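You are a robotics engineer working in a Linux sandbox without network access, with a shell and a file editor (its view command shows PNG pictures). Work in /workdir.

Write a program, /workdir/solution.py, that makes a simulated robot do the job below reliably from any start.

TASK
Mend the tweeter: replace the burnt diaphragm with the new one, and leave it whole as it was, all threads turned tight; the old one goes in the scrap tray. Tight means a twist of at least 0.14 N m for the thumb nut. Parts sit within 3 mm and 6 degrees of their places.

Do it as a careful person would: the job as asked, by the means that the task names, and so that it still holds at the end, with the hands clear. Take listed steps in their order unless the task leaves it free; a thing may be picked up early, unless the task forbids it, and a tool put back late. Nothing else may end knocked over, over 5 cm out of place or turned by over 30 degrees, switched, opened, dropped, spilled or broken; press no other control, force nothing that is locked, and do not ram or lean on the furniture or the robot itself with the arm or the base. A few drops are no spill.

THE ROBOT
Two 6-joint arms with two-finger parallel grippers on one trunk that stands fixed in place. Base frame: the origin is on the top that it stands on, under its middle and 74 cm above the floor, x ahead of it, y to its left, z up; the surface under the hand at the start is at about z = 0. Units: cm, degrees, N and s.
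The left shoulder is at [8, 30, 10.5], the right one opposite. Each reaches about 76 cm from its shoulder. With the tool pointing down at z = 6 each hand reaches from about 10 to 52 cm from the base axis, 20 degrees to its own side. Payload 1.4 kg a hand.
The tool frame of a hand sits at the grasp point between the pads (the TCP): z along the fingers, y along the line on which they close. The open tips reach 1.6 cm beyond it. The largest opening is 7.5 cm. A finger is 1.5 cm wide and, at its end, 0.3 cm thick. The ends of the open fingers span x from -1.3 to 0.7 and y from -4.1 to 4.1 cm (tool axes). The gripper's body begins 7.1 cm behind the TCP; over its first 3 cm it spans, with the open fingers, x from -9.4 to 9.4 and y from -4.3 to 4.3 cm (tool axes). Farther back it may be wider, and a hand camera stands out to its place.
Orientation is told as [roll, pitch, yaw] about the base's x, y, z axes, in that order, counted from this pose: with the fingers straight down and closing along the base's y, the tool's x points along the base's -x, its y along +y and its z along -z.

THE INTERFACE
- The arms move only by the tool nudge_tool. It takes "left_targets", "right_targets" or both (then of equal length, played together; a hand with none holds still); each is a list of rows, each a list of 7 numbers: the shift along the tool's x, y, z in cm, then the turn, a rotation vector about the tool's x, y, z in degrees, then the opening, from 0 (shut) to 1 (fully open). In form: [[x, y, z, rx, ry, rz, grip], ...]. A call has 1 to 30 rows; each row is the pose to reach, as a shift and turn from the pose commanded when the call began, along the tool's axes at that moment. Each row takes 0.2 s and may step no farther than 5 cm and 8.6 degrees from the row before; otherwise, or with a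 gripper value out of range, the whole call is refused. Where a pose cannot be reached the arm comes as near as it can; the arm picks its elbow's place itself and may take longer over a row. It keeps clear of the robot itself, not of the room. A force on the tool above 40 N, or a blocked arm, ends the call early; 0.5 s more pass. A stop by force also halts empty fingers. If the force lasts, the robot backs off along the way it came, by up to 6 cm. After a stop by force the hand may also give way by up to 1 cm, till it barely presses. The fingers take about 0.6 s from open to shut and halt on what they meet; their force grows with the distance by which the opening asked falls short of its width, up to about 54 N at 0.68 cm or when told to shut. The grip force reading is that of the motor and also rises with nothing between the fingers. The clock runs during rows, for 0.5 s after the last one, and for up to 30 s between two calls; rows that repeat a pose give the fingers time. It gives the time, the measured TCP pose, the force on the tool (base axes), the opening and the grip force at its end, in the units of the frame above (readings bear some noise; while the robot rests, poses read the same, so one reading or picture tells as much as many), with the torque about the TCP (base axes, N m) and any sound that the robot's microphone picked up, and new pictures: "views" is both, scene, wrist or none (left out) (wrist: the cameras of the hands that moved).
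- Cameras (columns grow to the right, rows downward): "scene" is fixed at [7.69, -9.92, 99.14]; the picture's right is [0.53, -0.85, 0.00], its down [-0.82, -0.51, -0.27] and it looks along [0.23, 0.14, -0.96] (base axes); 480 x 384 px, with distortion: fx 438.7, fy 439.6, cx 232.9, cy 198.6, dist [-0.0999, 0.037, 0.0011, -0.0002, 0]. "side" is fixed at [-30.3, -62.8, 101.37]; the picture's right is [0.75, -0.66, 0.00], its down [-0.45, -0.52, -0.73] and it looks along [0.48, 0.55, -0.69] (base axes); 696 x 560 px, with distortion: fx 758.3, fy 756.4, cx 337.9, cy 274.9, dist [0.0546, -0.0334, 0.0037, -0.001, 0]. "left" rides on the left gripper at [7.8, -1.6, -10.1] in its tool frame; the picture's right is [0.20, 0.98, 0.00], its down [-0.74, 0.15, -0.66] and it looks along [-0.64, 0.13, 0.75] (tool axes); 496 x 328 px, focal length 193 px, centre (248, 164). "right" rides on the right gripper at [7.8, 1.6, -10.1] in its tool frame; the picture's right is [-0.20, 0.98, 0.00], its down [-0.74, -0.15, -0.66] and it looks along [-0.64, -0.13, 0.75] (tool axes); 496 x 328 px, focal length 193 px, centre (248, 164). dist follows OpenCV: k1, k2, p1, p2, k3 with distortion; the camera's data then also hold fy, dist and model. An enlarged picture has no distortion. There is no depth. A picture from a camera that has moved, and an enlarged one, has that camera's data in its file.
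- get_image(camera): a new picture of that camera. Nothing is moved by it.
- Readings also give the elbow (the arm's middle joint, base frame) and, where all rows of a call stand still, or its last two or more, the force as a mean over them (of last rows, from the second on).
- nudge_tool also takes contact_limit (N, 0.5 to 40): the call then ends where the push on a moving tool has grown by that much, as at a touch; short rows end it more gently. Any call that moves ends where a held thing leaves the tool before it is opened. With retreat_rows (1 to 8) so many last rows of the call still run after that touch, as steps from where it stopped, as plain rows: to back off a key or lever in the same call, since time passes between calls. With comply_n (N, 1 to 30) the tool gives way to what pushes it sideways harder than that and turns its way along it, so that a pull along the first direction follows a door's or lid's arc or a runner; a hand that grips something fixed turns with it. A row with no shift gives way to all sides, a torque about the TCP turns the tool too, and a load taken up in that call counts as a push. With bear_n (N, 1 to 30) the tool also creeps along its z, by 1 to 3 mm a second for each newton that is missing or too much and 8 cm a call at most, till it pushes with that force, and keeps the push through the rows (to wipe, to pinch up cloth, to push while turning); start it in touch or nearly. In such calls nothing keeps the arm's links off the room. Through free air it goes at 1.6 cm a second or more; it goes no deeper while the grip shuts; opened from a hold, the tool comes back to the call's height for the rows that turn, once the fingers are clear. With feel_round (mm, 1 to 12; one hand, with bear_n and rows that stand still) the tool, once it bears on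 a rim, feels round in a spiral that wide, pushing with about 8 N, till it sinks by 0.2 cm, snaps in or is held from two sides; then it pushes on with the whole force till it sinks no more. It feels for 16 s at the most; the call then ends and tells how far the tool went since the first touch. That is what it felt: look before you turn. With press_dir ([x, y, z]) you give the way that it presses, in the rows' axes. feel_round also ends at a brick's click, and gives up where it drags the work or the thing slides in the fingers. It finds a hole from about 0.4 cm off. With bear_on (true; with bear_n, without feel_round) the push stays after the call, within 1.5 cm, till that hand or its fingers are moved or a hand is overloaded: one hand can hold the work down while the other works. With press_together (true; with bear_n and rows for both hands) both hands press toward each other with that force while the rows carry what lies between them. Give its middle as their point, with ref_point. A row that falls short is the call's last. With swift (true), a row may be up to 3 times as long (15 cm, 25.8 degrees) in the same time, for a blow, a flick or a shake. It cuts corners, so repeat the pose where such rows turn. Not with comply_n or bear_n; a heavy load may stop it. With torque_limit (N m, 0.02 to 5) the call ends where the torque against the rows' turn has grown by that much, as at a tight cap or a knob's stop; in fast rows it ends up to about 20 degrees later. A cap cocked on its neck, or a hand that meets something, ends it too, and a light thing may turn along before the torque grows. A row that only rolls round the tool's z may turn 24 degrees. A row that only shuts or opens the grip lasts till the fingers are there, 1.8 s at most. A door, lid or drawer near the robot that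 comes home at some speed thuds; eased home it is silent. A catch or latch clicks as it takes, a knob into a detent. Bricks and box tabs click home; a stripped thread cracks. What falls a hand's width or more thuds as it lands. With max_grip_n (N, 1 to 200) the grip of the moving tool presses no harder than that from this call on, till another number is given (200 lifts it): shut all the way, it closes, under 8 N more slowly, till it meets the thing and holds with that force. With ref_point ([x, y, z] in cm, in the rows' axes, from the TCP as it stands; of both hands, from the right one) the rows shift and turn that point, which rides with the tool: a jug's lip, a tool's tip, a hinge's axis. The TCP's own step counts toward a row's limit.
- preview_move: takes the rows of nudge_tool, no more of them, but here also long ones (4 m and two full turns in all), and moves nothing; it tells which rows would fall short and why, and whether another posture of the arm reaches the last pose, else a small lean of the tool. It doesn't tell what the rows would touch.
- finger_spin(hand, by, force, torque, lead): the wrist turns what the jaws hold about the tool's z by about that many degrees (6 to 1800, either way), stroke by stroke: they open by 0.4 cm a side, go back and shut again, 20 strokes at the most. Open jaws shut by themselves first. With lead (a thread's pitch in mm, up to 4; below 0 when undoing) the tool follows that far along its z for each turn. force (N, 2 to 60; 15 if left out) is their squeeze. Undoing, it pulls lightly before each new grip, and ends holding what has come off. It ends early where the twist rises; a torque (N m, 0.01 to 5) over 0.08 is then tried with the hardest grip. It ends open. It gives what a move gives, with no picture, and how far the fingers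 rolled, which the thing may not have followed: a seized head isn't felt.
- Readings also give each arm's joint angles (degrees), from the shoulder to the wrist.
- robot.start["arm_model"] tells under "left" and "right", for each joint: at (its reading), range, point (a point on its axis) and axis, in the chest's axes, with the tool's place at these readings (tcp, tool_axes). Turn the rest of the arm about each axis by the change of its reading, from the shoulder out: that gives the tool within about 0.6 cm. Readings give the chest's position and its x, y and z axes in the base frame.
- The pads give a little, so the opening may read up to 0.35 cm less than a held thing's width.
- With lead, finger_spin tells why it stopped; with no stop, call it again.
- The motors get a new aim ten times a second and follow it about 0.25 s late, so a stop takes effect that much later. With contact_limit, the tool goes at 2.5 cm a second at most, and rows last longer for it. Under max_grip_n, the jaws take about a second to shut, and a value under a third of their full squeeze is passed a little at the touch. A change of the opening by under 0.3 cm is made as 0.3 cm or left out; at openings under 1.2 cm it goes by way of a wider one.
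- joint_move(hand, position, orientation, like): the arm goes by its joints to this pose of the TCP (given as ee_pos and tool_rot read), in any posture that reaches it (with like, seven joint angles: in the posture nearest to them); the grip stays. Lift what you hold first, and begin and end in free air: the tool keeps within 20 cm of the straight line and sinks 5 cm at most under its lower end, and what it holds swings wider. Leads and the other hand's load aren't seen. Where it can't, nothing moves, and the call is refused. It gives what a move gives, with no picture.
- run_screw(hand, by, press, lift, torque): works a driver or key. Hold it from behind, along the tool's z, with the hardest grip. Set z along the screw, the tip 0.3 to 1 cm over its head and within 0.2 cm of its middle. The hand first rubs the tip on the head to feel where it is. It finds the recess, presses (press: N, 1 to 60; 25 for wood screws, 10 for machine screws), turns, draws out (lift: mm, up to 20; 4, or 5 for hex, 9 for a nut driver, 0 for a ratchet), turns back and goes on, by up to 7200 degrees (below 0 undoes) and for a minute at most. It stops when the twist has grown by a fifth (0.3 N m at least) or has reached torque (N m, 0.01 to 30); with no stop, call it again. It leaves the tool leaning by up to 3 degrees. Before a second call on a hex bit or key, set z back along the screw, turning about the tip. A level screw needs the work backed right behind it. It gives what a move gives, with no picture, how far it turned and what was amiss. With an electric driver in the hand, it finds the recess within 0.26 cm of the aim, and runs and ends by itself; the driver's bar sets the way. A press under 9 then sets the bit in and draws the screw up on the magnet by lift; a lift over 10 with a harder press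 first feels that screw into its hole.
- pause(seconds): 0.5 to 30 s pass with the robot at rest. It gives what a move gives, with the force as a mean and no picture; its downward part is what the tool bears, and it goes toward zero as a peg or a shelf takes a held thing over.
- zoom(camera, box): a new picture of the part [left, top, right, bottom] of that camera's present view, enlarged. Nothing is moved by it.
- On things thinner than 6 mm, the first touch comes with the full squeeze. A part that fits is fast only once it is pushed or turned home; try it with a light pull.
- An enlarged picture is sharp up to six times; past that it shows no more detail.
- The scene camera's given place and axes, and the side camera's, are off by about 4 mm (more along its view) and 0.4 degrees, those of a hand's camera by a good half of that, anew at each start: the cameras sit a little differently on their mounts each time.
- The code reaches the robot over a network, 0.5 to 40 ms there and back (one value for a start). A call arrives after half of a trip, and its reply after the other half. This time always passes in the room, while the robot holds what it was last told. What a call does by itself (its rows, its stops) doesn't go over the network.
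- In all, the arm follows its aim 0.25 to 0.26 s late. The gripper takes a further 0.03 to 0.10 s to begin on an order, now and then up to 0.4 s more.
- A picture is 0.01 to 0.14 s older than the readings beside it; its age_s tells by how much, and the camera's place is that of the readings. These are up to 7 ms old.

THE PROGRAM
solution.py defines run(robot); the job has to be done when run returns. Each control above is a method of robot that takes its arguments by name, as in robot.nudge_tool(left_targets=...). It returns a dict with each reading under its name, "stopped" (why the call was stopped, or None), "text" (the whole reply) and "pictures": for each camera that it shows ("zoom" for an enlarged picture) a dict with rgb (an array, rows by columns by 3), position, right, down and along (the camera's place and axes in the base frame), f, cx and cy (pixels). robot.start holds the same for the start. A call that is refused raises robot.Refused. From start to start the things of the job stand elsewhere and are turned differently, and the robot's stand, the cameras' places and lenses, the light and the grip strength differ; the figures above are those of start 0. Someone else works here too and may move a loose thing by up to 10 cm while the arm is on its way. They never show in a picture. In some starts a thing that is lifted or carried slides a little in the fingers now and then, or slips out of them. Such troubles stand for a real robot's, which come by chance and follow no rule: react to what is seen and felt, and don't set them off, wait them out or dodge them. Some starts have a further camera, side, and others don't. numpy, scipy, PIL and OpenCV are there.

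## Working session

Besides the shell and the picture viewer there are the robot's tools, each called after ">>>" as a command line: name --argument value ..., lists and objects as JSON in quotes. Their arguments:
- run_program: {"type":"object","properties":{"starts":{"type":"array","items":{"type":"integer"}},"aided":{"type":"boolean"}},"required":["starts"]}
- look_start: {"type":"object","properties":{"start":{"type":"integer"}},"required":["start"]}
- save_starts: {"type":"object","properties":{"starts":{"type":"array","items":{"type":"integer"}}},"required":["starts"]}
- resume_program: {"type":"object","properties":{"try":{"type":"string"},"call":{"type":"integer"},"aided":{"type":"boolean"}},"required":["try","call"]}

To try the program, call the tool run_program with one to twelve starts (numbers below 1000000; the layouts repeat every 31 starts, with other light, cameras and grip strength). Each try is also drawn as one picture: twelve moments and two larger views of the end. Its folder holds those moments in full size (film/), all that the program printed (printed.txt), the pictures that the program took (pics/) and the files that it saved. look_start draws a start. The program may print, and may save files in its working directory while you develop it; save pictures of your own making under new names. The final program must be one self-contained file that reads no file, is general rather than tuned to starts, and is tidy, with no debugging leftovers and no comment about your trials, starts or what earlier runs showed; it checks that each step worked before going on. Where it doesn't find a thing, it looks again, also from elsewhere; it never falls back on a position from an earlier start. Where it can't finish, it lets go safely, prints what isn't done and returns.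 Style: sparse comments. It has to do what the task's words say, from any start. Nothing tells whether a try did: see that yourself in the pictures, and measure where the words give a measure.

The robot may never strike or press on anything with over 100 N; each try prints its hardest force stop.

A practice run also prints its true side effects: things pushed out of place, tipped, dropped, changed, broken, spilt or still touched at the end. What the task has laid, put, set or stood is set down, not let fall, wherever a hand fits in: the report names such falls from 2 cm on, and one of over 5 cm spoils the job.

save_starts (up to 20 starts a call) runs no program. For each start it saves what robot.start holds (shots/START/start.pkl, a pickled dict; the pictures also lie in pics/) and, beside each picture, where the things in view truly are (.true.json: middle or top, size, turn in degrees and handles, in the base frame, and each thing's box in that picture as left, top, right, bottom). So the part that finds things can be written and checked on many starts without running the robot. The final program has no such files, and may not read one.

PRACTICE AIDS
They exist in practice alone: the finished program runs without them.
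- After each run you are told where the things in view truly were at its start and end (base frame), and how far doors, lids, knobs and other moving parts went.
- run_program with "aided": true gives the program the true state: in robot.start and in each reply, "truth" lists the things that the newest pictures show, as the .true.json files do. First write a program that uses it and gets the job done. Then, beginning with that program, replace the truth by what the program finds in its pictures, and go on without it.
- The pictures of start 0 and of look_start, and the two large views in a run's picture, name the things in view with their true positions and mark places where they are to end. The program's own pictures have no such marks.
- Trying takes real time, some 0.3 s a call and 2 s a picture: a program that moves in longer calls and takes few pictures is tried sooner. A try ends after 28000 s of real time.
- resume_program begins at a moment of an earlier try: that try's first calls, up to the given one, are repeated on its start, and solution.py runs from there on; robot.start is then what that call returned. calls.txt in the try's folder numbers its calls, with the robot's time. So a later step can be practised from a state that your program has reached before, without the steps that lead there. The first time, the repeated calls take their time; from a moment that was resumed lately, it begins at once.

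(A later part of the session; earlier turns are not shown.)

```bash
cd /workdir; cat src/h_job.py src/e_parts.py
```

```text
# ---------------------------------------------------------------- the job

SNUG, TIGHT = 0.15, 0.25  # N m
LIGHT_GRIP, HARD_GRIP = 22, 45


class Job(Hands):
    """The steps of the repair, each chosen by the state of the bench."""

    def sweep(self, arm, nut):
        """Lean, least yaw and greatest yaw of the longest strokes on this nut."""
        top = raised(self.home(nut), 1.7)
        ahead, best = arm.bearing(top[:3, 3]), None
        for lean in (10, 7, 13, 4, 16, 20, 24):
            ends = []
            for sign in (-1, 1):
                rolls = sign * np.arange(0, 113, 7)
                reached = np.cumprod([arm.slack(nut.grasp(top, ahead + roll, lean)) > 3.5 for roll in rolls]).sum()
                ends.append(ahead + sign * 7 * (reached - 1))
            if ends[1] - ends[0] > (best[2] - best[1] + 15 if best else 50):
                best = lean, *ends
            if best and best[2] - best[1] > 200:
                break
        if best is None:
            raise Trouble(f'the hand cannot turn the {nut.name}')
        log('R sweep', nut.name, best[0], best[1] - ahead, best[2] - ahead)  #DEV
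        return best

    def arc(self, nut, lean, start, end, above=0.0, rise=0.0, step=20):
        shares = np.linspace(0, 1, int(abs(end - start) / step) + 2)
        return [nut.grasp(raised(nut.pose, above + rise * u), start + (end - start) * u, lean) for u in shares]

    def straddle(self, arm, nut, lean, yaws):
        """Bring the open fingers over the nut, with a look at each of these yaws."""
        self.wake(arm)
        arm.fingers(nut.spread)
        self.hover(arm, nut.grasp(nut.pose, yaws[0], lean), 2.5)
        self.register(arm)
        arm.settle(nut.grasp(raised(nut.pose, 1.2), yaws[0], lean), 0.2, 1.5, 2)
        for start, end in zip(yaws, yaws[1:]):
            arm.follow(self.arc(nut, lean, start, end, 1.2), swift=True)
            self.register(arm)

    def swing_back(self, arm, nut, lean, yaw):
        """Open the fingers and roll them round the nut to this yaw."""
        ahead = arm.bearing(nut.pose[:3, 3])
        path = self.arc(nut, lean, ahead + wrap(yaw_of(arm.pose) - ahead), yaw)
        above = raised(path[0], arm.pose[2, 3] - path[0][2, 3])
        arm.follow([above, above, *path], [nut.spread], swift=True)

    def unscrew(self, nut):
        arm = self.main
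        lean, low, high = self.sweep(arm, nut)
        self.straddle(arm, nut, lean, (high, (low + high) / 2, low))
        rise = PITCH * (high - low) / 360
        for stroke in range(int(3600 / (high - low))):
            arm.settle(nut.grasp(nut.pose, low, lean), 0.17, 1.5, pace=1)
            path = self.arc(nut, lean, low, high, rise=rise)
            squeeze = nut.force if stroke else HARD_GRIP
            arm.follow([path[0], *path, raised(path[-1], 0.5)], [0], swift=True, max_grip_n=squeeze)
            self.expect_grip(arm, nut)
            nut.pose = raised(nut.pose, min(rise, self.home(nut)[2, 3] + THREAD - nut.pose[2, 3]))
            log('R stroke', nut.name, stroke, arm.pose[2, 3] - path[-1][2, 3], arm.gap)  #DEV
            pulled = 0.5
            if arm.pose[2, 3] - path[-1][2, 3] > 0.27:
                arm.shift([0, 0, 0.6])
                self.expect_grip(arm, nut)
                pulled += 0.6
                if arm.pose[2, 3] - path[-1][2, 3] > 0.75:
                    return self.lift(arm, nut, inv(path[-1]) @ nut.pose, 0.3)
            path = self.arc(nut, lean, high, low)
            arm.follow([raised(path[0], pulled), path[0], *path], [0, nut.spread], swift=True)
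        raise Trouble(f'the {nut.name} does not come off')

    def screw_down(self, nut, running):
        """Quick strokes while the nut runs, then a slow one to the full twist."""
        arm = self.main
        lean, low, high = self.sweep(arm, nut)
        self.straddle(arm, nut, lean, ((low + high) / 2, high))
        for _ in range(int(3600 / (high - low)) + 4):
            arm.settle(nut.grasp(nut.pose, high, lean), 0.17, 1.5, pace=1)
            if running:
                drop = min(PITCH * (high - low) / 360, nut.pose[2, 3] - self.home(nut)[2, 3])
                path = self.arc(nut, lean, high, low, -0.1, -drop)
                path[:1] = [raised(path[0], 0.1)] * 2
                stopped = arm.follow(path, [0], swift=True, torque_limit=SNUG, max_grip_n=LIGHT_GRIP)
                nut.pose = raised(nut.pose, -drop)
            else:
                arm.fingers(0, max_grip_n=HARD_GRIP)
                stopped = arm.follow(self.arc(nut, lean, high, max(low, high - 75), step=3), torque_limit=TIGHT)
            log('R screw', nut.name, running, yaw_of(arm.pose) - high, arm.value('ft_torque')[2], arm.gap, nut.pose[2, 3], (stopped or '')[:60])  #DEV
            self.expect_grip(arm, nut)
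            self.swing_back(arm, nut, lean, high)
            resisted = 'torque' in (stopped or '')
            if resisted and not running:
                arm.rise(1.5, 1.5)
                return True
            running = not resisted
        arm.rise(1.5, 1.5)
        return False

    def tighten(self, nut):
        firm = self.screw_down(nut, running=not nut.tightened)
        nut.pose = self.home(nut)
        if not (firm and self.sits(self.main, nut)):
            self.unscrew(nut)
            raise Trouble(f'the {nut.name} did not run down true')
        nut.tightened += 1

    def put_aside(self, part):
        if part in self.nuts and part.mounted:
            self.unscrew(part)
        elif part not in self.nuts and upturned(part.pose):
            return self.overturn(self.take(part))
        else:
            self.take(part)
        self.park(self.active)

    def scrap(self):
        old = self.old
        rest = old.standing(pose(), TRAY_FLOOR)
        if self.in_tray(old) and (old.misses > 1 or not self.plan(old, self.tray @ rest)):
            self.scrapped = True
            return
        arm = self.take(old, self.tray @ rest)
        for _ in range(4):
            before = self.tray
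            T, merit = self.poise(arm, self.tray @ rest)
            if merit == -np.inf:
                raise Trouble('the hand cannot reach into the scrap tray')
            self.hover(arm, T @ inv(old.held), 6)
            if not self.see_tray(arm, [self.tray]):
                raise Trouble('the scrap tray is not where it was')
            if length(between(before, self.tray)[:2]) < 0.8:
                self.set_down(arm, self.poise(arm, self.tray @ rest)[0])
                self.scrapped = self.in_tray(old)
                return
        raise Trouble('the scrap tray is not seen clearly')

    def inspect(self):
        """Look whether the tray still stands where the burnt diaphragm was put into it."""
        before = self.tray
        self.find_tray()
        if length(between(before, self.tray)[:2]) > 2:
            self.old.lose(self.tray @ inv(before) @ self.old.pose)
            self.find(self.old)
            self.scrapped = self.in_tray(self.old)
        self.inspected = self.scrapped

    def fit(self, part):
        play = THREAD if part in self.nuts else 0.0
        T = raised(self.home(part), play)
        arm = self.take(part, T)
        if part is self.cover:
            merit = self.merits(arm, part, T, [yaw_of(T @ inv(part.held))])[0]
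        else:
            T, merit = self.poise(arm, T)
        if merit == -np.inf:
            raise Trouble(f'the hand cannot bring the {part.name} to its seat')
        self.hover(arm, T @ inv(part.held))
        self.register(arm)
        self.in_hand(arm)
        self.enter(arm, T)
        self.let_go(arm, T)
        part.mounted = True
        if not self.sits(arm, part, play):
            part.lose(T)
            raise Trouble(f'the {part.name} is not in its seat')

    def advance(self):
        """Make sure of where things are, then take the next step."""
        missing = [part for part in self.parts if part.pose is None]
        blind = [arm for arm in self.arms if not arm.sightings]
        if not self.located:
            self.find_tweeter()
        elif self.tray is None and not blind:
            self.find_tray()
        elif self.active.load:
            self.park(self.active)
        elif blind:
            self.calibrate(min(blind, key=lambda arm: arm is self.main))
        elif missing:
            self.find(missing[0])
        else:
            self.repair()

    def repair(self):
        strays = [part for part in (self.cover, self.new, *self.nuts)
                  if not part.mounted and (self.on_tweeter(part) or toppled(part.pose))]
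        free = next((part for part in strays if self.plan(part)), None)
        nuts = sorted(self.nuts, key=lambda nut: length(self.home(nut)[:2, 3] - self.main.chain.foot))
        outermost = next((part for part in (*nuts, self.cover) if part.mounted), None)
        nut = min(self.nuts, key=lambda nut: (nut.tightened, not nut.mounted))
        if free:
            self.put_aside(free)
        elif outermost and (not self.new.mounted or any(map(self.on_tweeter, strays))):
            self.put_aside(outermost)
        elif not self.scrapped:
            self.scrap()
        elif not self.new.mounted:
            self.fit(self.new)
        elif not self.cover.mounted:
            self.fit(self.cover)
        elif not nut.mounted:
            self.fit(nut)
        elif nut.tightened < 2:
            self.tighten(nut)
        else:
            self.inspect()

    def back_off(self):
        arm = self.active
        if arm.load is None and arm.opening == 0:
            arm.fingers(min(OPEN, arm.gap + 1.4))
        if arm.pose[2, 3] < 14:
            arm.rise(arm.load.depth + 1 if arm.load else 2.5, 0.8)

    def release(self):
        """Put down what is still held: on a bare place, or else on what is below it."""
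        arm = self.active
        if arm.load and not attempt(self.park, arm) and arm.load:
            for _ in range(2):
                arm.press(3, 30)
            self.let_go(arm, arm.pose @ arm.load.held)

    def left_undone(self):
        checks = [('the burnt diaphragm is not in the scrap tray', self.scrapped)]
        checks += [(f'the {part.name} is not in place', part.mounted) for part in (self.new, self.cover)]
        checks += [(f'the {nut.name} is not tight', nut.tightened) for nut in self.nuts]
        return [text for text, holds in checks if not holds]


def attempt(step, *args):
    try:
        step(*args)
    except Trouble as trouble:
        print(trouble)
        log('R TROUBLE', trouble)  #DEV
        return False
    return True


def run(robot):
    job = Job(robot)
    job = restore(robot, BLOB) if 'BLOB' in globals() else Job(Counted(robot))  #DEV
    dev_start(job)  #DEV
    for arm in job.arms:
        attempt(arm.find_fingertips)
    troubles = 0
    for _ in range(100):
        dev_step(job)  #DEV
        if not attempt(job.advance):
            troubles += 1
            attempt(job.back_off)
        if job.inspected or troubles > 12:
            break
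    attempt(job.release)
    for arm in job.arms:
        attempt(job.retire, arm)
    undone = job.left_undone()
    print('Not done: ' + '; '.join(undone) if undone else 'The tweeter is mended.')


# ---------------------------------------------------------------- parts

PITCH, THREAD = 0.08, 0.5
LEANS, LOW_LEANS = (10, 15, 20, 25, 30, 36), range(-30, 41, 10)
PADS = np.array([0, 0, TIP - 0.45])


def toppled(T):
    return tilt_of(T) > 45


def upturned(T):
    return tilt_of(T) > 135


def righted(held):
    """The most upright attitude that a hand near the board can give to what it holds."""
    best = min((pose(R=downward(0, lean)) @ held for lean in LOW_LEANS), key=tilt_of)
    return pose(R=best[:3, :3]) if tilt_of(best) > 10 else pose()


class Part:
    """A loose part. Its frame lies in the face on which it sits on the tweeter.

    width, spread, force: of the fingers on it, around it, and their squeeze.
    tips, grip: heights of the fingertips and of the grasp; depth: how far it slides into its seat.
    patch: radii of its colour and of what is around it; tilts, spins: how it may lie after a fall.
    ears: frames in which it is taken when it lies upside down.
    """

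    def __init__(self, name, shape, material, seat, width, spread, force, tips, grip, depth,
                 patch, tilts, spins=(0,), ears=()):
        self.name, self.shape, self.material, self.seat = name, shape, material, pose(seat)
        self.width, self.spread, self.force = width, spread, force
        self.tips, self.grip, self.depth = tips, grip, depth
        self.patch, self.tilts, self.spins, self.ears = patch, tilts, spins, ears
        self.flip = pose((0, 0, shape[0][3] + shape[0][4]), turn([180, 0, 0]))
        self.points = shape_points(shape)
        self.radius = np.hypot(*self.points[:, :2].T).max()
        self.pivot = (0, 0, self.points[:, 2].max() * 0.6)
        self.pose, self.held, self.last = self.seat, None, None
        self.mounted, self.tightened, self.misses = True, 0, 0

    def lose(self, last):
        self.pose, self.held, self.last = None, None, last
        self.mounted, self.tightened = False, 0

    def standing(self, T, z):
        """T, raised or lowered till the part's lowest point is at this height."""
        return raised(T, z - apply(T, self.points)[:, 2].min())

    def attitudes(self, point):
        """The poses that the part may have with its middle at this point."""
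        heading = 0 if self.last is None else heading_of(self.last)
        tilts = [(0, 0)] + [(tilt, way) for tilt in self.tilts for way in range(0, 360 if tilt < 180 else 1, 45)]
        turns = [turn(turn([0, 0, way]) @ [tilt, 0, 0]) for tilt, way in tilts]
        return [pose(point, R @ turn([0, 0, heading + spin])) @ inv(pose(self.pivot))
                for R, spin in product(turns, self.spins)]

    def poised(self, T, yaw):
        """T, turned so that the hand that holds the part there has this yaw."""
        return moved(T, [0, 0, 0, 0, 0, yaw - yaw_of(T @ inv(self.held))])

    def grasp(self, T, yaw, lean):
        """Tool pose that holds the part standing at T."""
        if self.held is not None:
            return self.poised(T, yaw) @ inv(self.held)
        if self.ears and upturned(T):
            T = min((T @ ear for ear in self.ears), key=lambda E: abs(wrap(heading_of(E) - yaw)))
            yaw = heading_of(T)
        if toppled(T):
            R, middle = downward(yaw, lean), apply(T, [0, 0, self.grip])
            middle[2] = max(middle[2], apply(T, self.points)[:, 2].min() + 0.95)
            return pose(middle - R @ PADS, R)
        cos, sin = np.cos(np.radians(lean)), np.sin(np.radians(abs(lean)))
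        R = T[:3, :3] @ downward(yaw - heading_of(T), lean)
        inside = [-0.05, 0, TIP - (self.grip - self.tips - 0.6 * sin) / cos]
        return pose(apply(T, [0, 0, self.grip]) - R @ inside, R)

    def rolling(self, lean):
        """Tool poses that roll the held part over its edge till it falls upright at the origin."""
        T, track = self.standing(pose(R=downward(0, lean)) @ self.held, BOARD_Z), []
        for step in range(int(tilt_of(T) / 5)):
            track.append(pose(apply(T @ inv(self.held), PADS), downward(0, lean - step)) @ pose(-PADS))
            foot = min(apply(T, self.points), key=lambda point: point[2])
            T = pose(foot, turn([0, -5, 0])) @ pose(-foot) @ T
        return [moved(G, -T[:3, 3] * [1, 1, 0]) for G in track[:-5]]


def thumb_nut(k):
    return Part(f'thumb nut {k + 1}', NUT, BRASS, STUDS[k] + [0, 0, BOSS_Z], width=1.8, spread=3.2, force=30,
                tips=0.36, grip=0.95, depth=0.6, patch=(0, 0.8, 1.3), tilts=(58, 90, 180))


def diaphragm(name):
    return Part(name, DIAPHRAGM, RED, (0, 0, PLATE_Z), width=5.6, spread=6.9, force=20,
                tips=0.15, grip=0.6, depth=0.6, patch=(2, 3, 3.3), tilts=(22, 55))


def back_cover():
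    ears = [pose(R=turn([0, 0, angle])) @ pose((4.85, 0, 3.6), turn([180, 0, 0])) for angle in (0, 120, 240)]
    return Part('back cover', COVER, BLUE, (0, 0, PLATE_Z), width=3.0, spread=4.8, force=45,
                tips=2.5, grip=3.15, depth=3.3, patch=(0, 3.6, 4.8), tilts=(22, 75), spins=(0, 40, -40), ears=ears)
```

```bash
cd /workdir; ls runs/031_start153 | head -40; cat pk.py; sed -n '/def side_shot/,/^def /p' src/dev.py
```

```text
calls.txt
cp_s_437.pkl
cp_s_441.pkl
cp_s_469.pkl
cp_s_473.pkl
film
film.png
log.txt
pics
printed.txt
s130_find.jpg
s130_find.pkl
s131_ex.jpg
s131_ex.pkl
s132_ex.jpg
s132_ex.pkl
s133_ex.jpg
s133_ex.pkl
s134_ex.jpg
s134_ex.pkl
s135_held.jpg
s135_held.pkl
s136_rollscene.jpg
s137_rollside.jpg
s138_roll.jpg
s139_rollscene.jpg
s140_rollside.jpg
s141_roll.jpg
s142_find.jpg
s142_find.pkl
s143_ex.jpg
s143_ex.pkl
solution.py
import sys,glob,cv2,numpy as np
from mont import mont
# pk.py cols width run_start:sNNN ...
cols,w=int(sys.argv[1]),int(sys.argv[2]); ims=[];L=[]
for a in sys.argv[3:]:
    r,ss=a.split(':')
    for s in ss.split(','):
        f=sorted(glob.glob(f'runs/{r.replace("_","_start")}/s{int(s):03d}_*.jpg'))[0]; i=cv2.imread(f); k=min(w/i.shape[1],w*.7/i.shape[0])
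        ims.append(cv2.resize(i,None,fx=k,fy=k,interpolation=cv2.INTER_AREA)); L.append(r.split('_')[1]+' '+f.split('/')[-1][1:-4])
mont(ims,cols,'v/a.jpg',L)
def side_shot(rig,p,r,name):
    for c in ('scene','side'):
        if c in rig.lenses:
            X=apply(inv(rig.lenses[c].pose),p); snap(rig.enlarge(c,[X-[r,r,0],X+[r,r,0]]),name+c)
def checkpoint(job,tag):
```

```bash
cd /workdir; python pk.py 3 400 031_153:136,137,138,139,140,141
```

```text
(no output)
```

View /workdir/v/a.jpg

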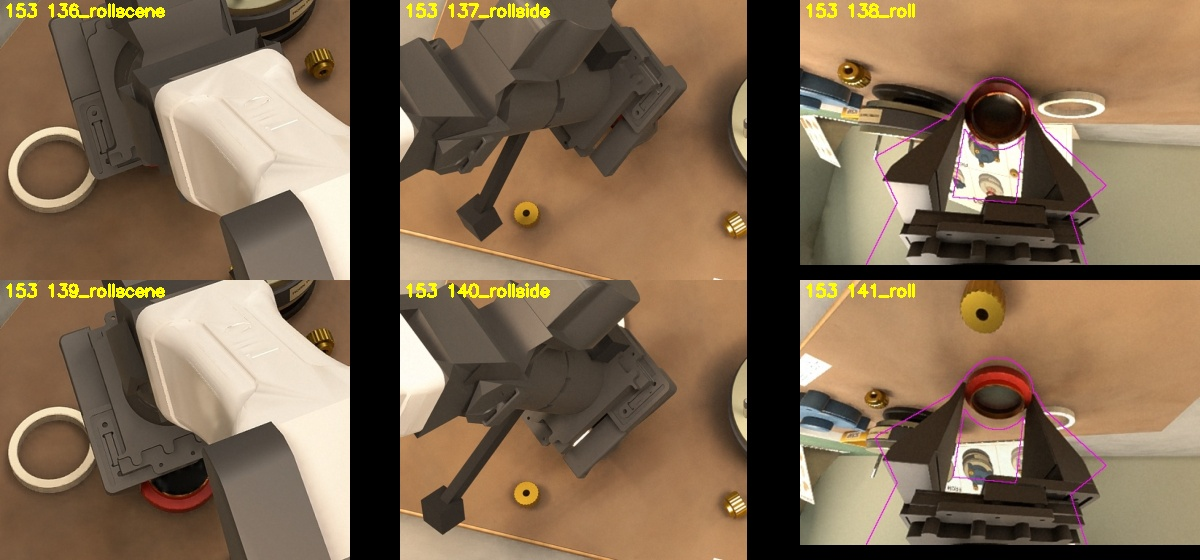

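```bash
cd /workdir; cat src/d_move.py; cat src/dev.py | sed -n 1,64p; cat mk.sh blob.sh exp/short.py exp/n.py; cat t.py | head -30
```

```text
# ---------------------------------------------------------------- room to move

def block(x, y, z, spacing):
    axes = [np.linspace(a, b, int((b - a) / spacing) + 2) for a, b in (x, y, z)]
    grid = np.stack(np.meshgrid(*axes), -1).reshape(-1, 3)
    return grid[((grid == grid.min(0)) | (grid == grid.max(0))).any(1)]


def finger_points():
    points = []
    for a, b, n in zip(FINGER_SLICES, FINGER_SLICES[1:], (7, 9)):
        for z, far, near, thick in np.linspace(a, b, n):
            points += [(x, y, z) for x in np.linspace(far, near, 7) for y in (0, thick)]
    return np.array(points)


LOOSE_Z = 4.2
FINGER = finger_points()
BODY = np.r_[block((-9.4, 1.5), (-4.5, 4.5), (-13, -5.6), 2), block((6, 9.5), (-3.3, 3.3), (-12, -8.3), 1.7)]


def hand_points(gap):
    finger = FINGER + [0, gap / 2, 0]
    return np.r_[finger, finger * [1, -1, 1], BODY]


def distance(points, drums):
    """Least distance from the points to these upright cylinders."""
    aside = np.hypot(points[:, :1] - drums[:, 0], points[:, 1:2] - drums[:, 1]) - drums[:, 2]
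    above = points[:, 2:] - drums[:, 4]
    return float(np.where((aside > 0) & (above > 0), np.hypot(aside, above), np.maximum(aside, above)).min())


def placed(shape, T):
    """Upright cylinders that hold the shape where it stands."""
    shape = np.array(shape, float)
    ends = np.stack([apply(T, shape[:, [0, 1, k]]) for k in (3, 4)])
    radius = np.hypot(shape[:, 2], np.linalg.norm(ends[1, :, :2] - ends[0, :, :2], axis=1) / 2)
    rise = shape[:, 2] * np.hypot(T[2, 0], T[2, 1])
    return np.c_[ends.mean(0)[:, :2], radius, ends[..., 2].min(0) - rise, ends[..., 2].max(0) + rise]


def within_reach(arm, T):
    """The pose, leant outward as far as the arm needs."""
    out = np.radians(arm.bearing(T[:3, 3]))
    for lean in range(0, 45, 3):
        leant = moved(T, [0, 0, 0, lean * np.sin(out), -lean * np.cos(out), 0])
        if arm.slack(leant) > 2:
            return leant
    return None


def line(A, B, pace):
    step = between(A, B)
    n = int(max(length(step[:3]) / pace, length(step[3:]) / 7.5)) + 1
    return [moved(A, step * k / n) for k in range(1, n + 1)]


def route(arm, goal, room, pace):
    """Poses to the goal by the lowest way that is free and passes over all loose things."""
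    start = arm.pose
    margin = min(1.0, room(start), room(goal)) - 0.2
    for height in np.arange(min(start[2, 3], goal[2, 3]), 32, 0.75):
        a, b = [T if T[2, 3] >= height else within_reach(arm, raised(T, height - T[2, 3])) for T in (start, goal)]
        if a is None or b is None or min(room(a, LOOSE_Z), room(b, LOOSE_Z)) < 1.2:
            continue
        qa, qb = arm.joints_for(a), arm.joints_for(b)
        if qa is None or qb is None:
            continue
        middle = [arm.pose_for(q) for q in np.linspace(qa, qb, len(line(a, b, 0.8 * pace)) + 1)]
        if any(room(T, LOOSE_Z) < 1.1 for T in middle):
            continue
        knots = [start, *middle, goal]
        path = [T for A, B in zip(knots, knots[1:]) if length(between(A, B)) > 0.05 for T in line(A, B, pace)]
        if all(room(T) >= margin for T in path):
            path = [start, *path[:-1]]
            return [*path, *line(path[-1], goal, 1.2), goal, goal]
    return None
import pickle, time, os
np.set_printoptions(precision=2, suppress=True, linewidth=220)
_LOG=[None]; _N=[0]; _T=[0.0]; _C=[0]
def log(*a):
    if _LOG[0] is None: _LOG[0]=open('log.txt','a')
    print('[%d %.0fs]'%(_C[0],_T[0]),*[('%.2f'%x if isinstance(x,(float,np.floating)) else x) for x in a],file=_LOG[0],flush=True)
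def dev_call(rig,name,args):
    o=rig.state; _T[0]=o['time']
    sd=args.get('hand') or ('left' if 'left_targets' in args else 'right')
    known=('time','left_ee','left_tool','left_force','left_ft','left_finger','left_grip','left_joint a','left_elbow','right_ee','right_tool','right_force','right_ft','right_finger','right_grip','right_joint a','right_elbow','chest','left joints allow','right joints allow')
    extra=[l for l in o['text'].split('\n') if not l.startswith(known)]
    a={k:v for k,v in args.items() if k not in ('views','hand') and 'targets' not in k}
    r=args.get(sd+'_targets')
    log('    .',name[:6],sd[0],'' if r is None else '%d>%s'%(len(r),np.array(r[-1])),a or '','p',np.array(o[sd+'_ee_pos']),np.array(o[sd+'_tool_rot']),'F',o[sd+'_force'],'Tz',o[sd+'_ft_torque'][2],'gap',o[sd+'_finger_gap'],o[sd+'_gripper_force'],'q',o[sd+'_joint angles'][4],o[sd+'_joint angles'][6],o['stopped'] or '',' | '.join(extra))
def snap(view,name,*data):
    im=view.rgb[:,:,::-1].copy(); im[(cv2.morphologyEx(view.hidden,cv2.MORPH_GRADIENT,np.ones((2,2)))>0)]=(255,0,255)
    L=getattr(view,'last',None)
    if L:
        for p,g in zip(L['uv'],L['good']): cv2.circle(im,tuple(int(x) for x in np.clip(p,-1e4,1e4)*16),14,(0,255,0) if g else (0,0,255),-1,cv2.LINE_AA,4)
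    _N[0]+=1; fn='s%03d_%s'%(_N[0],name); cv2.imwrite(fn+'.jpg',im)
    if data:
        d=dict(view.__dict__); d.pop('image'); pickle.dump((d,data),open(fn+'.pkl','wb'))
    return fn
class Counted:
    def __init__(s,r): s._r=r; s.start=r.start; s.Refused=r.Refused
    def __getattr__(s,n):
        f=getattr(s._r,n)
        def g(**k):
            _C[0]+=1; return f(**k)
        return g
def truth(rig,*names,cams=('scene','side')):
    out=[]
    for c in cams:
        if c not in rig.lenses: continue
        for t in rig.robot.get_image(camera=c).get('truth',[]):
            if 'centre' in t and any(n in t['name'] for n in names):
                x=(t['name'],t['centre'],t['yaw'],t['tilt'])
                if x not in out: out.append(x)
    log('TRUTH',out); return out
def side_shot(rig,p,r,name):
    for c in ('scene','side'):
        if c in rig.lenses:
            X=apply(inv(rig.lenses[c].pose),p); snap(rig.enlarge(c,[X-[r,r,0],X+[r,r,0]]),name+c)
def checkpoint(job,tag):
    job.rig.call('pause',seconds=.5)
    f=open('cp_%s_%d.pkl'%(tag,_C[0]),'wb'); Pick(f).dump((job,_C[0],_N[0])); f.close(); log('R checkpoint',tag,_C[0])
def restore(robot,blob):
    import base64, io
    job,_C[0],_N[0]=Unpick(io.BytesIO(base64.b64decode(blob))).load()
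    for p,q in zip(job.parts,[diaphragm(job.old.name),diaphragm(job.new.name),back_cover()]+[thumb_nut(k) for k in range(3)]):
        for k in ('flip','ears','tilts'): setattr(p,k,getattr(q,k))
    job.rig.robot=Counted(robot); job.rig.state=robot.start; job.rig.call('pause',seconds=.5)
    return job
class Pick(pickle.Pickler):
    def persistent_id(s,o):
        if isinstance(o,type) and o.__name__ in globals() and o.__module__==Pick.__module__: return o.__name__
        if isinstance(o,Counted) or (isinstance(o,dict) and 'left_ee_pos' in o) or (isinstance(o,np.ndarray) and o.size>150000): return 'None'
        for n in ('DIAPHRAGM','NUT','COVER'):
            if o is globals().get(n): return n
class Unpick(pickle.Unpickler):
    def persistent_load(s,n): return globals().get(n)
def dev_step(job):
    if job.tray is not None: checkpoint(job,'s')
def dev_start(job): pass
#!/bin/bash
cd /workdir; cat src/a_geo.py src/dev.py src/b_vis.py src/c_arm.py src/d_move.py src/e_parts.py src/f_bench.py src/g_hands.py src/h_job.py exp/guard.py "$@" | grep -v '^    job = Job(robot)$' > solution.py; python3 -m py_compile solution.py
#!/bin/bash
echo "BLOB='$(base64 -w0 $1)'" > /workdir/exp/blob.py
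_adv0=Job.advance
def advance(self):
    _S[0]+=1
    if _S[0]>STEPS: self.inspected=True; return
    return _adv0(self)
_S=[0]; Job.advance=advance
STEPS=3
from ed import *
sub('f_bench', '''            if part in (self.cover, self.new) and view.shows_inside(part.shape, T @ part.flip, part.material):
                T = T @ part.flip
''','')
sub('f_bench', "part.pose = self.examine(self.active, part, T, 0.5)", "part.pose = self.examine(self.active, part, T, 0.5, either_side=part in (self.cover, self.new))")
sub('f_bench', "def examine(self, arm, part, T, reach=1.0):", "def examine(self, arm, part, T, reach=1.0, either_side=False):")
sub('f_bench', '''            return None
        if tilt_of(seen) <''', '''            return None
        if either_side and view.shows_inside(part.shape, seen @ part.flip, part.material):
            seen = seen @ part.flip
            log('R flipped', tilt_of(seen))  #DEV
        if tilt_of(seen) <''')
sub('g_hands', "if tilt_of(T) > 5:", "if tilt_of(T) > 5 or part.misses:")
sub('g_hands', "arm.fingers(0, max_grip_n=6)", "arm.fingers(0, max_grip_n=3)")
sub('g_hands', "arm.follow([raised(path[0], 0.3), *path], contact_limit=15)", "arm.follow([raised(path[0], 0.2), *path, path[-1]], contact_limit=15)")
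sub('e_parts', "track[:-7]", "track[:-5]")
```

```bash
cd /workdir; cat src/f_bench.py
```

```text
# ---------------------------------------------------------------- the bench

class Bench:
    """What is known of the things on the bench, and the ways between them."""

    def __init__(self, robot):
        self.rig = Rig(robot)
        self.arms = [Arm(self.rig, side) for side in MOUNTS]
        self.cameras = [FixedCamera(self.rig, name, self.arms) for name in self.rig.lenses if name not in MOUNTS]
        self.old, self.new = diaphragm('burnt diaphragm'), diaphragm('new diaphragm')
        self.new.lose(None)
        self.cover, self.nuts = back_cover(), [thumb_nut(k) for k in range(3)]
        self.parts = [self.old, self.new, self.cover, *self.nuts]
        self.tweeter, self.located, self.tray = pose(), False, None
        self.bare, self.far_edge = np.zeros(GRID.shape[:2], bool), np.inf
        self.fixtures = drum(8, 0, 20, IRON) + [drum(7, 0, 22, IRON, 0, (*arm.chain.foot, 0))[0] for arm in self.arms]
        self.active = self.main = self.arms[0]
        self.scrapped = self.inspected = False

    def home(self, part):
        return self.tweeter @ part.seat

    def on_tweeter(self, part):
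        return part.pose is not None and apply(part.pose, part.points)[:, 2].max() > PLATE_Z

    def in_tray(self, part):
        if part.pose is None or self.tray is None:
            return False
        x, y, z = apply(inv(self.tray) @ part.pose, part.pivot)
        return bool((np.abs([x, y]) < TRAY / 2 - 1.5).all() and z < TRAY_RIM)

    def nearest(self, point):
        return sorted(self.arms, key=lambda arm: length(arm.chain.foot - point[:2]))

    def shape(self):
        """The tweeter with the parts that are on it."""
        shape = MAGNET + SEAT + POSTS
        for part in self.parts:
            if part.mounted:
                shape = shape + lifted(part.shape, (inv(self.tweeter) @ part.pose)[:3, 3])
        return shape

    def obstacles(self, skip=None):
        things = [(self.fixtures, pose()), (MAGNET + POSTS, self.tweeter), (TRAY_WALLS, self.tray)]
        things += [(part.shape, part.pose) for part in self.parts if part is not skip]
        if self.cover.pose is None and self.cover.held is None:
            things.append((drum(6, 0, 13.8, BLUE), self.tweeter))
        return np.vstack([placed(shape, T) for shape, T in things if T is not None])

    def room(self, gap, load=None, skip=None, level=-np.inf):
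        """A function that tells the hand's clearance. The fingers may come near what is below level."""
        drums, cloud = self.obstacles(skip), hand_points(gap)
        high = drums[drums[:, 4] > level]
        if load is not None:
            cloud = np.r_[apply(load.held, load.points), cloud]

        def clearance(T, floor=BOARD_Z):
            points = apply(T, cloud)
            body = points[-len(BODY):]
            behind_board = (self.far_edge + 0.8 + 0.55 * points[:, 2] - points[:, 0]).min()
            lowest = (body if level > -np.inf else points)[:, 2].min()
            return min(distance(points, high), distance(body, drums), lowest - floor, behind_board)
        return clearance

    def travel(self, arm, goal):
        path = route(arm, goal, self.room(arm.gap, arm.load), 2.5 if arm.load else 3.5)
        if path is None:
            raise Trouble('there is no free way for the hand')
        log('travel', arm.side, len(path), goal[:3, 3], max(T[2, 3] for T in path))  #DEV
        for k in range(0, len(path) - 1, 28):
            if arm.follow(path[k:k + 29]):
                raise Trouble('the hand was stopped on its way')

    def aloft(self, arm, bearing, radius, z):
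        """Take the hand to this place around the arm's foot; bearing counts outward."""
        bearing = bearing * np.sign(arm.chain.foot[1])
        place = np.r_[arm.chain.foot, z] + turn([0, 0, bearing]) @ [radius, 0, 0]
        goal = within_reach(arm, pose(place, downward(bearing, 15)))
        if length(between(arm.pose, goal)[:3]) > 4:
            self.travel(arm, goal)

    def retire(self, arm):
        self.aloft(arm, 60, 32, 15)

    def wake(self, arm):
        if arm is not self.active:
            self.retire(self.active)
            self.active = arm

    def face(self, arm, point, aside=0):
        """Bring the hand's camera near this point, if it can get there."""
        room = self.room(arm.gap, arm.load)
        for far, lean in ((far, lean) for far in (8.5, 11, 14) for lean in range(10, 61, 5)):
            R = downward(arm.bearing(point) + aside, lean)
            T = pose(point - far * R[:, 2], R)
            if arm.slack(T) > 4 and room(T) > 3.5:
                self.wake(arm)
                self.travel(arm, T)
                return True
        return False


class Eyes(Bench):
    """Finding things and measuring where they are."""

    def surveys(self):
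        """Cameras that overlook the bench: the fixed ones, then each hand's from several places."""
        for arm in self.arms:
            self.retire(arm)
        yield self.cameras
        for arm in sorted(self.arms, key=lambda arm: arm is not self.active):
            for bearing in (-50, -20, 10):
                self.wake(arm)
                self.aloft(arm, bearing, 22, 20)
                yield [arm]
            for aside in (70, -70) if self.located else ():
                if self.face(arm, apply(self.tweeter, [0, 0, 9]), aside):
                    yield [arm]

    def candidates(self, material, heights, radii, least, near=None, hidden=()):
        """Camera and place of each patch that may be the thing. heights: on the board, then on the tweeter."""
        tried = []
        for eyes in self.surveys():
            found = []
            for eye in eyes:
                view = eye.look()
                for view in [view] if near is None or eye in self.arms else [view, eye.look(around(near, 13, 4))]:
                    for shape, T in hidden:
                        view.hide_shape(shape, T, 0.5 if eye in self.arms else 0.9)
                    found += [(contrast, point, eye) for z in heights
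                              for contrast, point in view.patches(material, z, radii, least)
                              if point[0] < self.far_edge + 2.5
                              and (z == heights[0] or length(point[:2] - self.tweeter[:2, 3]) < 7)]
                    log('R patches', material, [(round(float(f[0]), 2), f[1]) for f in found if f[2] is eye][-6:], snap(view, 'survey', material))  #DEV
            before = len(tried)
            for _, point, eye in sorted(found, key=lambda patch: -patch[0]):
                if len(tried) < before + 4 and sum(length(point - other) < 2 for other in tried) < 2:
                    tried.append(point)
                    yield eye, point

    def find_tweeter(self):
        radius, z, reach = (3.6, 9.0, 2.5) if self.cover.mounted else (5.2, PLATE_Z, 0)
        for eye, point in self.candidates(BLUE, [z], (0, radius, radius + 1.2), 0.12):
            view = eye.look(around(point, 8, 3))
            guesses = [upright(point * [1, 1, 0], heading_of(self.tweeter) + yaw) for yaw in (0, 30, 60, -30)]
            T, share = view.match(self.shape(), guesses, BLUE, reach, [1, 1, 0.05, 0.2, 0.2, 15], (0, 0, 8), 1.0)
            log('R tweeter', share, T[:3, 3], heading_of(T), snap(view, 'tweeter', point))  #DEV
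            if share > 0.5:
                break
        else:
            raise Trouble('the tweeter is nowhere to be seen')
        T = upright(T[:3, 3] * [1, 1, 0], heading_of(T))
        for part in self.parts:
            if part.mounted:
                part.pose = T @ inv(self.tweeter) @ part.pose
        self.tweeter, self.located, self.main = T, True, self.nearest(T[:3, 3])[0]
        self.bare[:] = False
        for eye in self.cameras:
            self.map_board(eye)

    def map_board(self, eye):
        """Add what this camera shows of the bare board around the tweeter."""
        view = eye.look()
        view.hide_shape(self.shape(), self.tweeter)
        beside = np.abs(np.linalg.norm(GRID - self.tweeter[:2, 3], axis=2) - 10) < 3
        bare = cv2.morphologyEx(np.uint8(view.like(beside)[0]), cv2.MORPH_OPEN, np.ones((5, 5))) | self.bare
        regions = cv2.connectedComponents(bare)[1]
        self.bare = regions == 1 + np.bincount(regions[beside], minlength=2)[1:].argmax()
        if self.bare.sum() * CELL ** 2 > 300:
            self.far_edge = max(np.percentile(GRID[self.bare][:, 0], 99.5), self.tweeter[0, 3] + 9)
        log('R board', self.far_edge - self.tweeter[0, 3], self.bare.sum() * CELL ** 2, snap(view, 'board', self.tweeter)); cv2.imwrite('bare.png', np.uint8(self.bare) * 255)  #DEV

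    def rule_out(self, point, radius, cells=True):
        self.bare &= ~(cells & (np.linalg.norm(GRID - point[:2], axis=2) < radius))

    def is_bare(self, arm, point, radius):
        """Look whether the board is still bare around this point."""
        view = arm.look()
        view.hide_shape(self.shape(), self.tweeter)
        alike, shown = view.like(self.bare)
        near = np.linalg.norm(GRID - point[:2], axis=2) < radius
        covered = cv2.morphologyEx(np.uint8(self.bare & shown & ~alike), cv2.MORPH_OPEN, np.ones((3, 3))) > 0
        log('R bare', (covered & near).sum(), (shown & near).sum(), near.sum(), snap(view, 'bare', point, radius, self.bare))  #DEV
        if (covered & near).sum() * CELL ** 2 < 0.8:
            return True
        self.rule_out(point, radius + 4, covered)
        return False

    def see_tray(self, eye, guesses):
        """Look for the tray near these poses."""
        view = eye.look()
        T, _, share = max((view.fill(TRAY_BOX, T, BRASS) for T in guesses), key=lambda result: result[1])
        log('R tray', share, T[:3, 3], heading_of(T), snap(view, 'tray', T))  #DEV
        self.tray = T if share > 0.6 else None
        return self.tray is not None

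    def find_tray(self):
        for eye, point in self.candidates(BRASS, [BOARD_Z + 1.7], (0, 5, 8), 0.1):
            if self.see_tray(eye, [upright([*point[:2], BOARD_Z], yaw) for yaw in (0, 45, 90, 135)]):
                return
        raise Trouble('the scrap tray is nowhere to be seen')

    def whereabouts(self, part, hidden):
        """Places where a lost part may lie."""
        middle = part.pivot[2] - part.points[:, 2].min()
        near = None if part.last is None else np.r_[part.last[:2, 3], BOARD_Z + middle]
        if near is not None and length(near[:2] - self.home(part)[:2, 3]) < 1.5:
            yield apply(self.home(part), part.pivot)
        elif near is not None and part.last[2, 3] < LOOSE_Z:
            yield near
        heights = [BOARD_Z + middle, PLATE_Z + middle]
        for _, point in self.candidates(part.material, heights, part.patch, 0.05, near, hidden):
            yield point

    def find(self, part):
        """Look for a loose part, and tell it from other things by a close picture."""
        alike = [other for other in self.parts if other.pose is not None and other.material == part.material]
        hidden = [(other.shape, other.pose) for other in alike]
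        hidden += [(TRAY_WALLS + drum(6, 0, 1, BRASS), self.tray)] * (part in self.nuts)

        def is_other(point):
            return any(length(point - apply(other.pose, other.pivot)) < 1.4 * part.radius for other in alike)

        for k, point in enumerate(self.whereabouts(part, hidden)):
            ways = product(self.nearest(point), np.roll([0, 55, -55], k + part.misses))
            if is_other(point) or not any(self.face(arm, point, aside) for arm, aside in ways):
                continue
            view = self.active.look(around(point, part.radius + 2.5))
            for shape, T in hidden:
                view.hide_shape(shape, T, 0.15)
            T, share = view.search(part.shape, part.attitudes(point), part.material, part.pivot)
            log('R find', part.name, share, apply(T, part.pivot), tilt_of(T), snap(view, 'find', part.name, point))  #DEV
            if share > 0.55 and not is_other(apply(T, part.pivot)):
                part.pose = self.examine(self.active, part, T, 0.5, either_side=part in (self.cover, self.new))
            if part.pose is not None:
                break
        else:
            raise Trouble(f'the {part.name} is nowhere to be seen')
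        off = inv(self.home(part)) @ part.pose
        if part in self.nuts and length(off[:2, 3]) < 0.5 and abs(off[2, 3]) < 1.2 and tilt_of(off) < 20:
            part.pose, part.mounted = raised(self.home(part), np.clip(off[2, 3], 0, THREAD)), True
        elif length(part.pose[:2, 3] - self.tray[:2, 3]) < 10:
            self.see_tray(self.active, [self.tray])

    def sight(self, arm, wide=False):
        """Correct the arm's pose by a picture of the tweeter."""
        shape, middle = self.shape(), (0, 0, 8)
        view = arm.look(around(apply(self.tweeter, middle), 8.5 if wide else 6.3, 2))
        for part in self.parts:
            if self.on_tweeter(part) and not part.mounted:
                view.hide_shape(part.shape, part.pose)
        T = inv(view.pose) @ self.tweeter
        if wide:
            T = view.slide(shape, T, BLUE, 3.5, middle) if self.cover.mounted else T
            T, share = view.fit(shape, T, [2, 2, 2, 6, 6, 6], (30, 24, 20, 16, 12, 9, 7, 4, 3), middle)
        else:
            spread = np.array([0.3, 0.3, 0.3, 1, 1, 1]) / (3 if arm.load else 1)
            T, share = view.fit(shape, T, spread, (12, 8, 5, 3), middle)
        true = self.tweeter @ inv(T) @ inv(arm.mount)
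        log('R sight', arm.side, share, between(arm.pose, true), snap(view, 'tw', T, shape))  #DEV
        if share > 0.55:
            arm.learn(true)
        return share > 0.55

    def register(self, arm):
        if not self.sight(arm):
            self.located = False
            for arm in self.arms:
                arm.sightings = []
            raise Trouble('the tweeter is not where it was')

    def calibrate(self, arm):
        for aside in (0, 40, -40):
            if (self.face(arm, apply(self.tweeter, [0, 0, 9]), aside) and arm.find_fingertips()
                    and self.sight(arm, wide=True) and self.sight(arm)):
                return self.map_board(arm)
        arm.sightings, self.located = [], False
        raise Trouble(f'the {arm.side} hand does not see the tweeter')

    def examine(self, arm, part, T, reach=1.0, either_side=False):
        """The pose of a part that stands near T, or None."""
        middle, eye = apply(T, part.pivot), arm.eye[:3, 3]
        view = arm.look(around(middle, part.radius + reach))
        in_front = [row for row in self.obstacles(part)[len(self.fixtures):]
                    if middle[2] - 0.1 < row[4] < STUD_Z + 1
                    and length(row[[0, 1, 4]] - eye) < length(middle - eye) - 0.5]
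        view.hide_shape(in_front, pose())
        seen, share = view.match(part.shape, [T], part.material, reach, [0.5, 0.5, 0.5, 4, 4, 5], part.pivot)
        log('R exam', part.name, share, between(T @ pose(part.pivot), seen @ pose(part.pivot)), snap(view, 'ex', part.name, T))  #DEV
        if share < 0.55:
            return None
        if either_side and view.shows_inside(part.shape, seen @ part.flip, part.material):
            seen = seen @ part.flip
            log('R flipped', tilt_of(seen))  #DEV
        if tilt_of(seen) < (9 if part in self.nuts else 3):
            return upright(apply(seen, part.pivot) - part.pivot, heading_of(seen))
        return seen

    def in_hand(self, arm):
        """Correct the held part's place in the hand."""
        part = arm.load
        for reach, spread in ((0, [0.15, 0.15, 0.15, 3, 3, 3]), (0.8, [0.5, 0.5, 0.5, 12, 12, 12])):
            T = arm.pose @ part.held
            view = arm.look(around(apply(T, part.pivot), part.radius + 0.2 + reach, 0.7), at_load=True)
            seen, share = view.match(part.shape, [T], part.material, reach, spread, part.pivot, 0.25 + reach / 4)
            log('R inhand', part.name, share, between(T @ pose(part.pivot), seen @ pose(part.pivot)), snap(view, 'held', part.name, arm.mount, part.held))  #DEV
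            if share > 0.6:
                part.held = inv(arm.pose) @ seen
                return
```

```bash
cd /workdir; cat > t.py <<'E'
import io,time,sys
src=open('solution.py').read()
exec(compile(src,'s','exec'))
job,_,_=Unpick(open('runs/031_start153/cp_s_441.pkl','rb')).load()
part=job.new; arm=job.arms[0]
print(tilt_of(part.pose))
for gl in (-30,-40,-50):
  part.held=None; P=part.pose
  yaws=arm.bearing(P[:3,3])+ROLLS
  m=job.merits(arm,part,P,yaws,gl); print('grasp',gl,m.max(),ROLLS[m.argmax()])
G=part.grasp(P,arm.bearing(P[:3,3])+67.5,-30)
part.held=inv(G)@P; part.pose=None
empty,laden=job.room(5.7),job.room(5.7,part)
handy=np.r_[arm.chain.foot,0]+turn([0,0,arm.bearing(P[:3,3])])@[32,0,0]
for lean in (80,70,60,50):
  track=part.rolling(lean); t0=time.time(); n=0; k=0; first=None
  for k,place in enumerate(job.spots(arm,part,job.obstacles(),handy)):
    if k%3: continue
    for roll in (0,30,-30,60,-60,90,-90):
      path=[upright(place,arm.bearing(place)+roll)@G for G in track]
      if laden(path[0],0)>0.5 and all(empty(G)>1.2 and arm.slack(G)>3 for G in path[::-4]):
        n+=1; first=first or (k,place,roll,np.hypot(*(place[:2]-arm.chain.foot)))
  print(lean,tilt_of(track[0]@part.held),len(track),n,k,first,time.time()-t0, min(apply(G,BODY)[:,2].min() for G in track))
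E
python t.py
```

```text
179.13050058187028
grasp -30 -12.655581691470575 67.5
grasp -40 -inf -90.0
grasp -50 -inf -90.0
80 70.41864571254932 9 0 158 None 0.6780273914337158 -3.796649430410972
70 80.41769593146616 11 0 158 None 0.708383321762085 -1.7134274289298146
60 90.41680105839177 13 0 158 None 0.7119331359863281 0.4617534344210794
50 100.41590388673008 15 0 158 None 1.217529535293579 2.804480245071118
```

```bash
cd /workdir; for r in 028 029 030; do echo == $r; ./sh.sh ${r}_153 "R roll" 150 2>/dev/null | head -12; done; sed -n '/    def follow/,/^class /p' src/c_arm.py
```

```text
== 028
== 029
[422 713s] R roll new diaphragm [8.7 8.45 0. ] 140.00 130.81 19 [46.56 -3.19 4.39] [44.96 0.56 3.95]
[422 713s] travel left 25 [46.56 -3.19 6.89] 9.39
[423 719s] . l p [46.66 -3.53 7.32] [ -2.7 -40.6 -63. ] F [-2.7, 1.3, 1.1] gap 5.70 15.90 
[424 721s] . l {'contact_limit': 18} p [46.49 -3.5 5.58] [ -2. -41.2 -63.7] F [-5.2, 2.8, -0.7] gap 5.70 16.60 
[425 724s] . l {'bear_n': 4} p [46.82 -3.92 4.35] [ -1.5 -42.8 -64.1] F [-2.2, 0.9, 3.1] gap 5.70 16.40 
[426 725s] . l {'max_grip_n': 6} p [46.83 -3.96 4.32] [ -1.4 -42.9 -64.2] F [-0.6, -0.9, 1.7] gap 5.72 7.20 
[430 729s] . l {'contact_limit': 15} p [45.28 -0.42 3.41] [ -1.9 -43.2 -64.1] F [1.9, -2.4, 2.3] gap 5.72 6.30 
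[434 730s] . l p [45.02 -0.03 3.13] [ -2.1 -42.1 -63.5] F [-2.0, 0.5, -0.1] gap 6.91 0.00 
[435 731s] . l p [44.95 -0.05 5.36] [ -2.2 -41.7 -63.5] F [-0.3, -0.6, -1.5] gap 6.91 0.10 
[436 732s] travel left 10 [42.99 2.32 10.69] 10.69
[437 735s] . l p [43. 1.84 11.19] [ -1.2 -16.5 -34. ] F [-4.1, 3.0, -2.0] gap 6.91 0.10 
[438 735s] R find new diaphragm 0.92 [45.39 -1.19 2.42] 0.48 s131_find
== 030
[421 716s] R roll new diaphragm [-5.05 17.2 0. ] 130.00 120.64 17 [32.49 5.93 4.71] [31.15 9.44 4.17]
[421 716s] travel left 25 [32.49 5.93 7.21] 11.18
[422 722s] . l p [32.68 5.62 7.69] [ -2.9 -51. -65.1] F [-2.5, 0.2, -2.0] gap 5.70 16.00 
[423 724s] . l {'contact_limit': 18} p [32.34 5.58 5.93] [ -2.6 -51.1 -65.5] F [3.5, -1.5, -0.1] gap 5.70 16.00 
[424 726s] . l {'bear_n': 4} p [32.67 5.1 4.76] [ -2.1 -52.9 -66.3] F [-0.6, 0.6, 3.3] gap 5.70 16.30 
[425 727s] . l {'max_grip_n': 6} p [32.64 5.01 4.73] [ -1.7 -53.1 -66.8] F [0.9, -1.0, 2.2] gap 5.72 7.50 
[429 731s] . l {'contact_limit': 15} p [31.21 8.52 3.58] [ -1.5 -36.8 -66.4] F [-1.8, 1.6, 1.8] gap 5.70 6.30 
[433 732s] . l p [31.05 8.7 3.38] [ -1.9 -35.8 -66.1] F [-0.9, 0.1, -0.4] gap 6.91 0.00 
[434 733s] . l p [30.98 8.72 5.71] [ -1.9 -35.3 -66.2] F [0.0, 0.3, -2.2] gap 6.91 0.00 
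[435 734s] travel left 10 [29.85 10.68 10.85] 10.85
[436 737s] . l p [29.82 10.25 11.16] [ -1.1 -11.5 -35.8] F [-1.8, 1.3, -0.7] gap 6.91 0.10 
[437 737s] R find new diaphragm 1.00 [31.35 8.15 1.72] 179.71 s130_find
    def follow(self, path, openings=(), **options):
        """Along these poses, the first of which is taken to be the present one."""
        readings = [self.reading_for(T) for T in path]
        return self.play([between(readings[0], T) for T in readings[1:]], openings, **options)

    def shift(self, step, pace=2.0, **options):
        step = np.r_[step, np.zeros(6 - len(step))]
        rows = int(max(length(step[:3]) / pace, length(step[3:]) / 8)) + 1
        calls = (rows - 1) // 20 + 1
        n = -(-rows // calls)
        return any(self.play([step / calls * k / n for k in range(1, n + 1)], **options) for _ in range(calls))

    def settle(self, goal, within=0.08, turned=0.6, tries=5, pace=2.0):
        """Straight to a pose, corrected until the hand rests there."""
        force = self.value('force')
        for _ in range(tries):
            miss = between(self.pose, goal)
            if length(miss[:3]) < within and length(miss[3:]) < turned:
                return
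            stopped = self.shift(miss, pace, contact_limit=18)
            left = length(between(self.pose, goal)[:3])
            pressed = length(self.value('force') - force) > 16
            if left > max(0.6 * length(miss[:3]), within if pressed else 0.45):
                if not stopped:
                    self.shift(-miss, pace)
                raise Trouble('the hand is blocked')

    def rise(self, height, pace):
        """Straight up, as far as the arm reaches."""
        while height > 0.3 and self.slack(raised(self.pose, height)) < 0:
            height -= 0.3
        self.shift([0, 0, height], pace)

    def press(self, force, rows=3, **options):
        """Straight down until the hand bears with this force."""
        down = [float(k) for k in -self.pose[2, :3]]
        return self.play([np.zeros(6)] * rows, bear_n=force, press_dir=down, **options)

    def fingers(self, opening, **options):
        self.play([np.zeros(6)] * 2, [opening], **options)
        return self.gap

    def look(self, points=None, at_load=False):
        """A picture of these points, the hand and its load marked as hiding what lies behind them."""
        view = (self.rig.picture(self.side) if points is None
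                else self.rig.enlarge(self.side, apply(inv(self.eye), points)))
        self.state, self.reading = self.rig.state, view.pose @ inv(MOUNTS[self.side])
        for sign in (-1, 1):
            slices = [[(x, sign * (self.gap / 2 + y), z) for x in (far, near) for y in (0, thick)]
                      for z, far, near, thick in FINGER_SLICES]
            for a, b in zip(slices, slices[1:]):
                view.hide(apply(inv(self.mount), a + b), 0.12)
        view.hide(apply(inv(self.mount), PALM), 0.12)
        view.pose = self.eye
        if self.load and not at_load:
            view.hide_shape(self.load.shape, self.pose @ self.load.held)
        return view

    def find_fingertips(self):
        """Correct the camera's place on the hand by the outlines of the open fingers."""
        if self.calibrated:
            return True
        to_camera = inv(MOUNTS[self.side])
        points = np.vstack([np.linspace(a, b, n + 2)[1:-1] for a, b, n in FINGER_EDGES]) + [0, self.gap / 2, 0]
        along = np.vstack([np.tile(np.subtract(b, a), (n, 1)) for a, b, n in FINGER_EDGES])
        shifts = np.mgrid[-0.7:0.7:0.03, -0.7:0.7:0.03, -1:1:0.1].reshape(3, 20, -1).T
        fingers, score = [], 0
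        for sign in (-1, 1):
            X = apply(to_camera, points * [1, sign, 1])
            view = self.rig.enlarge(self.side, np.r_[X + 0.6, X - 0.6])
            N = view.pixels(X + 0.001 * (along * [1, sign, 1]) @ to_camera[:3, :3].T) - view.pixels(X)
            N = sign * N[:, ::-1] * [-1, 1] / np.linalg.norm(N, axis=1, keepdims=True)
            bright = np.log(view.image.max(2) + 10)
            slope = np.dstack([cv2.Sobel(bright, cv2.CV_32F, 1, 0), cv2.Sobel(bright, cv2.CV_32F, 0, 1)]) / 8
            blurred = cv2.GaussianBlur(slope, (0, 0), 2)
            for point, normal in zip(X, N):
                score = score + np.clip(sample(blurred, view.pixels(point + shifts)) @ normal, -0.03, 0.03)
            fingers.append((view, X, N, slope))
        shift = shifts.reshape(-1, 3)[score.argmax()]
        for reach in (9, 7, 7):
            steps = np.arange(-reach, reach + 0.1, 0.25)
            rows, misses, found = [], [], []
            for view, X, N, slope in fingers:
                X = X + shift
                rise = (sample(slope, view.pixels(X)[:, None] + steps[:, None] * N[:, None]) * N[:, None]).sum(2)
                rows.append(np.c_[N, -(N * X[:, :2]).sum(1) / X[:, 2]] * view.f[0] / X[:, 2:])
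                misses.append(steps[rise.argmax(1)])
                found.append(rise.max(1) > 0.015)
            J, miss, found = np.vstack(rows), np.concatenate(misses), np.concatenate(found)
            step = np.zeros(3)
            for _ in range(5):
                weight = found / ((reach / 4) ** 2 + (miss - J @ step) ** 2)
                step = np.linalg.solve(J.T @ (weight[:, None] * J) + np.eye(3), J.T @ (weight * miss))
            shift += step
        share = (found & (np.abs(miss) < 3.5)).reshape(2, -1).mean(1).min()
        log('tips', self.side, shift, share)  #DEV
        if share > 0.6 and length(shift) < 1.3:
            self.mount = inv(moved(to_camera, shift))
            self.calibrated = True
        return self.calibrated
```

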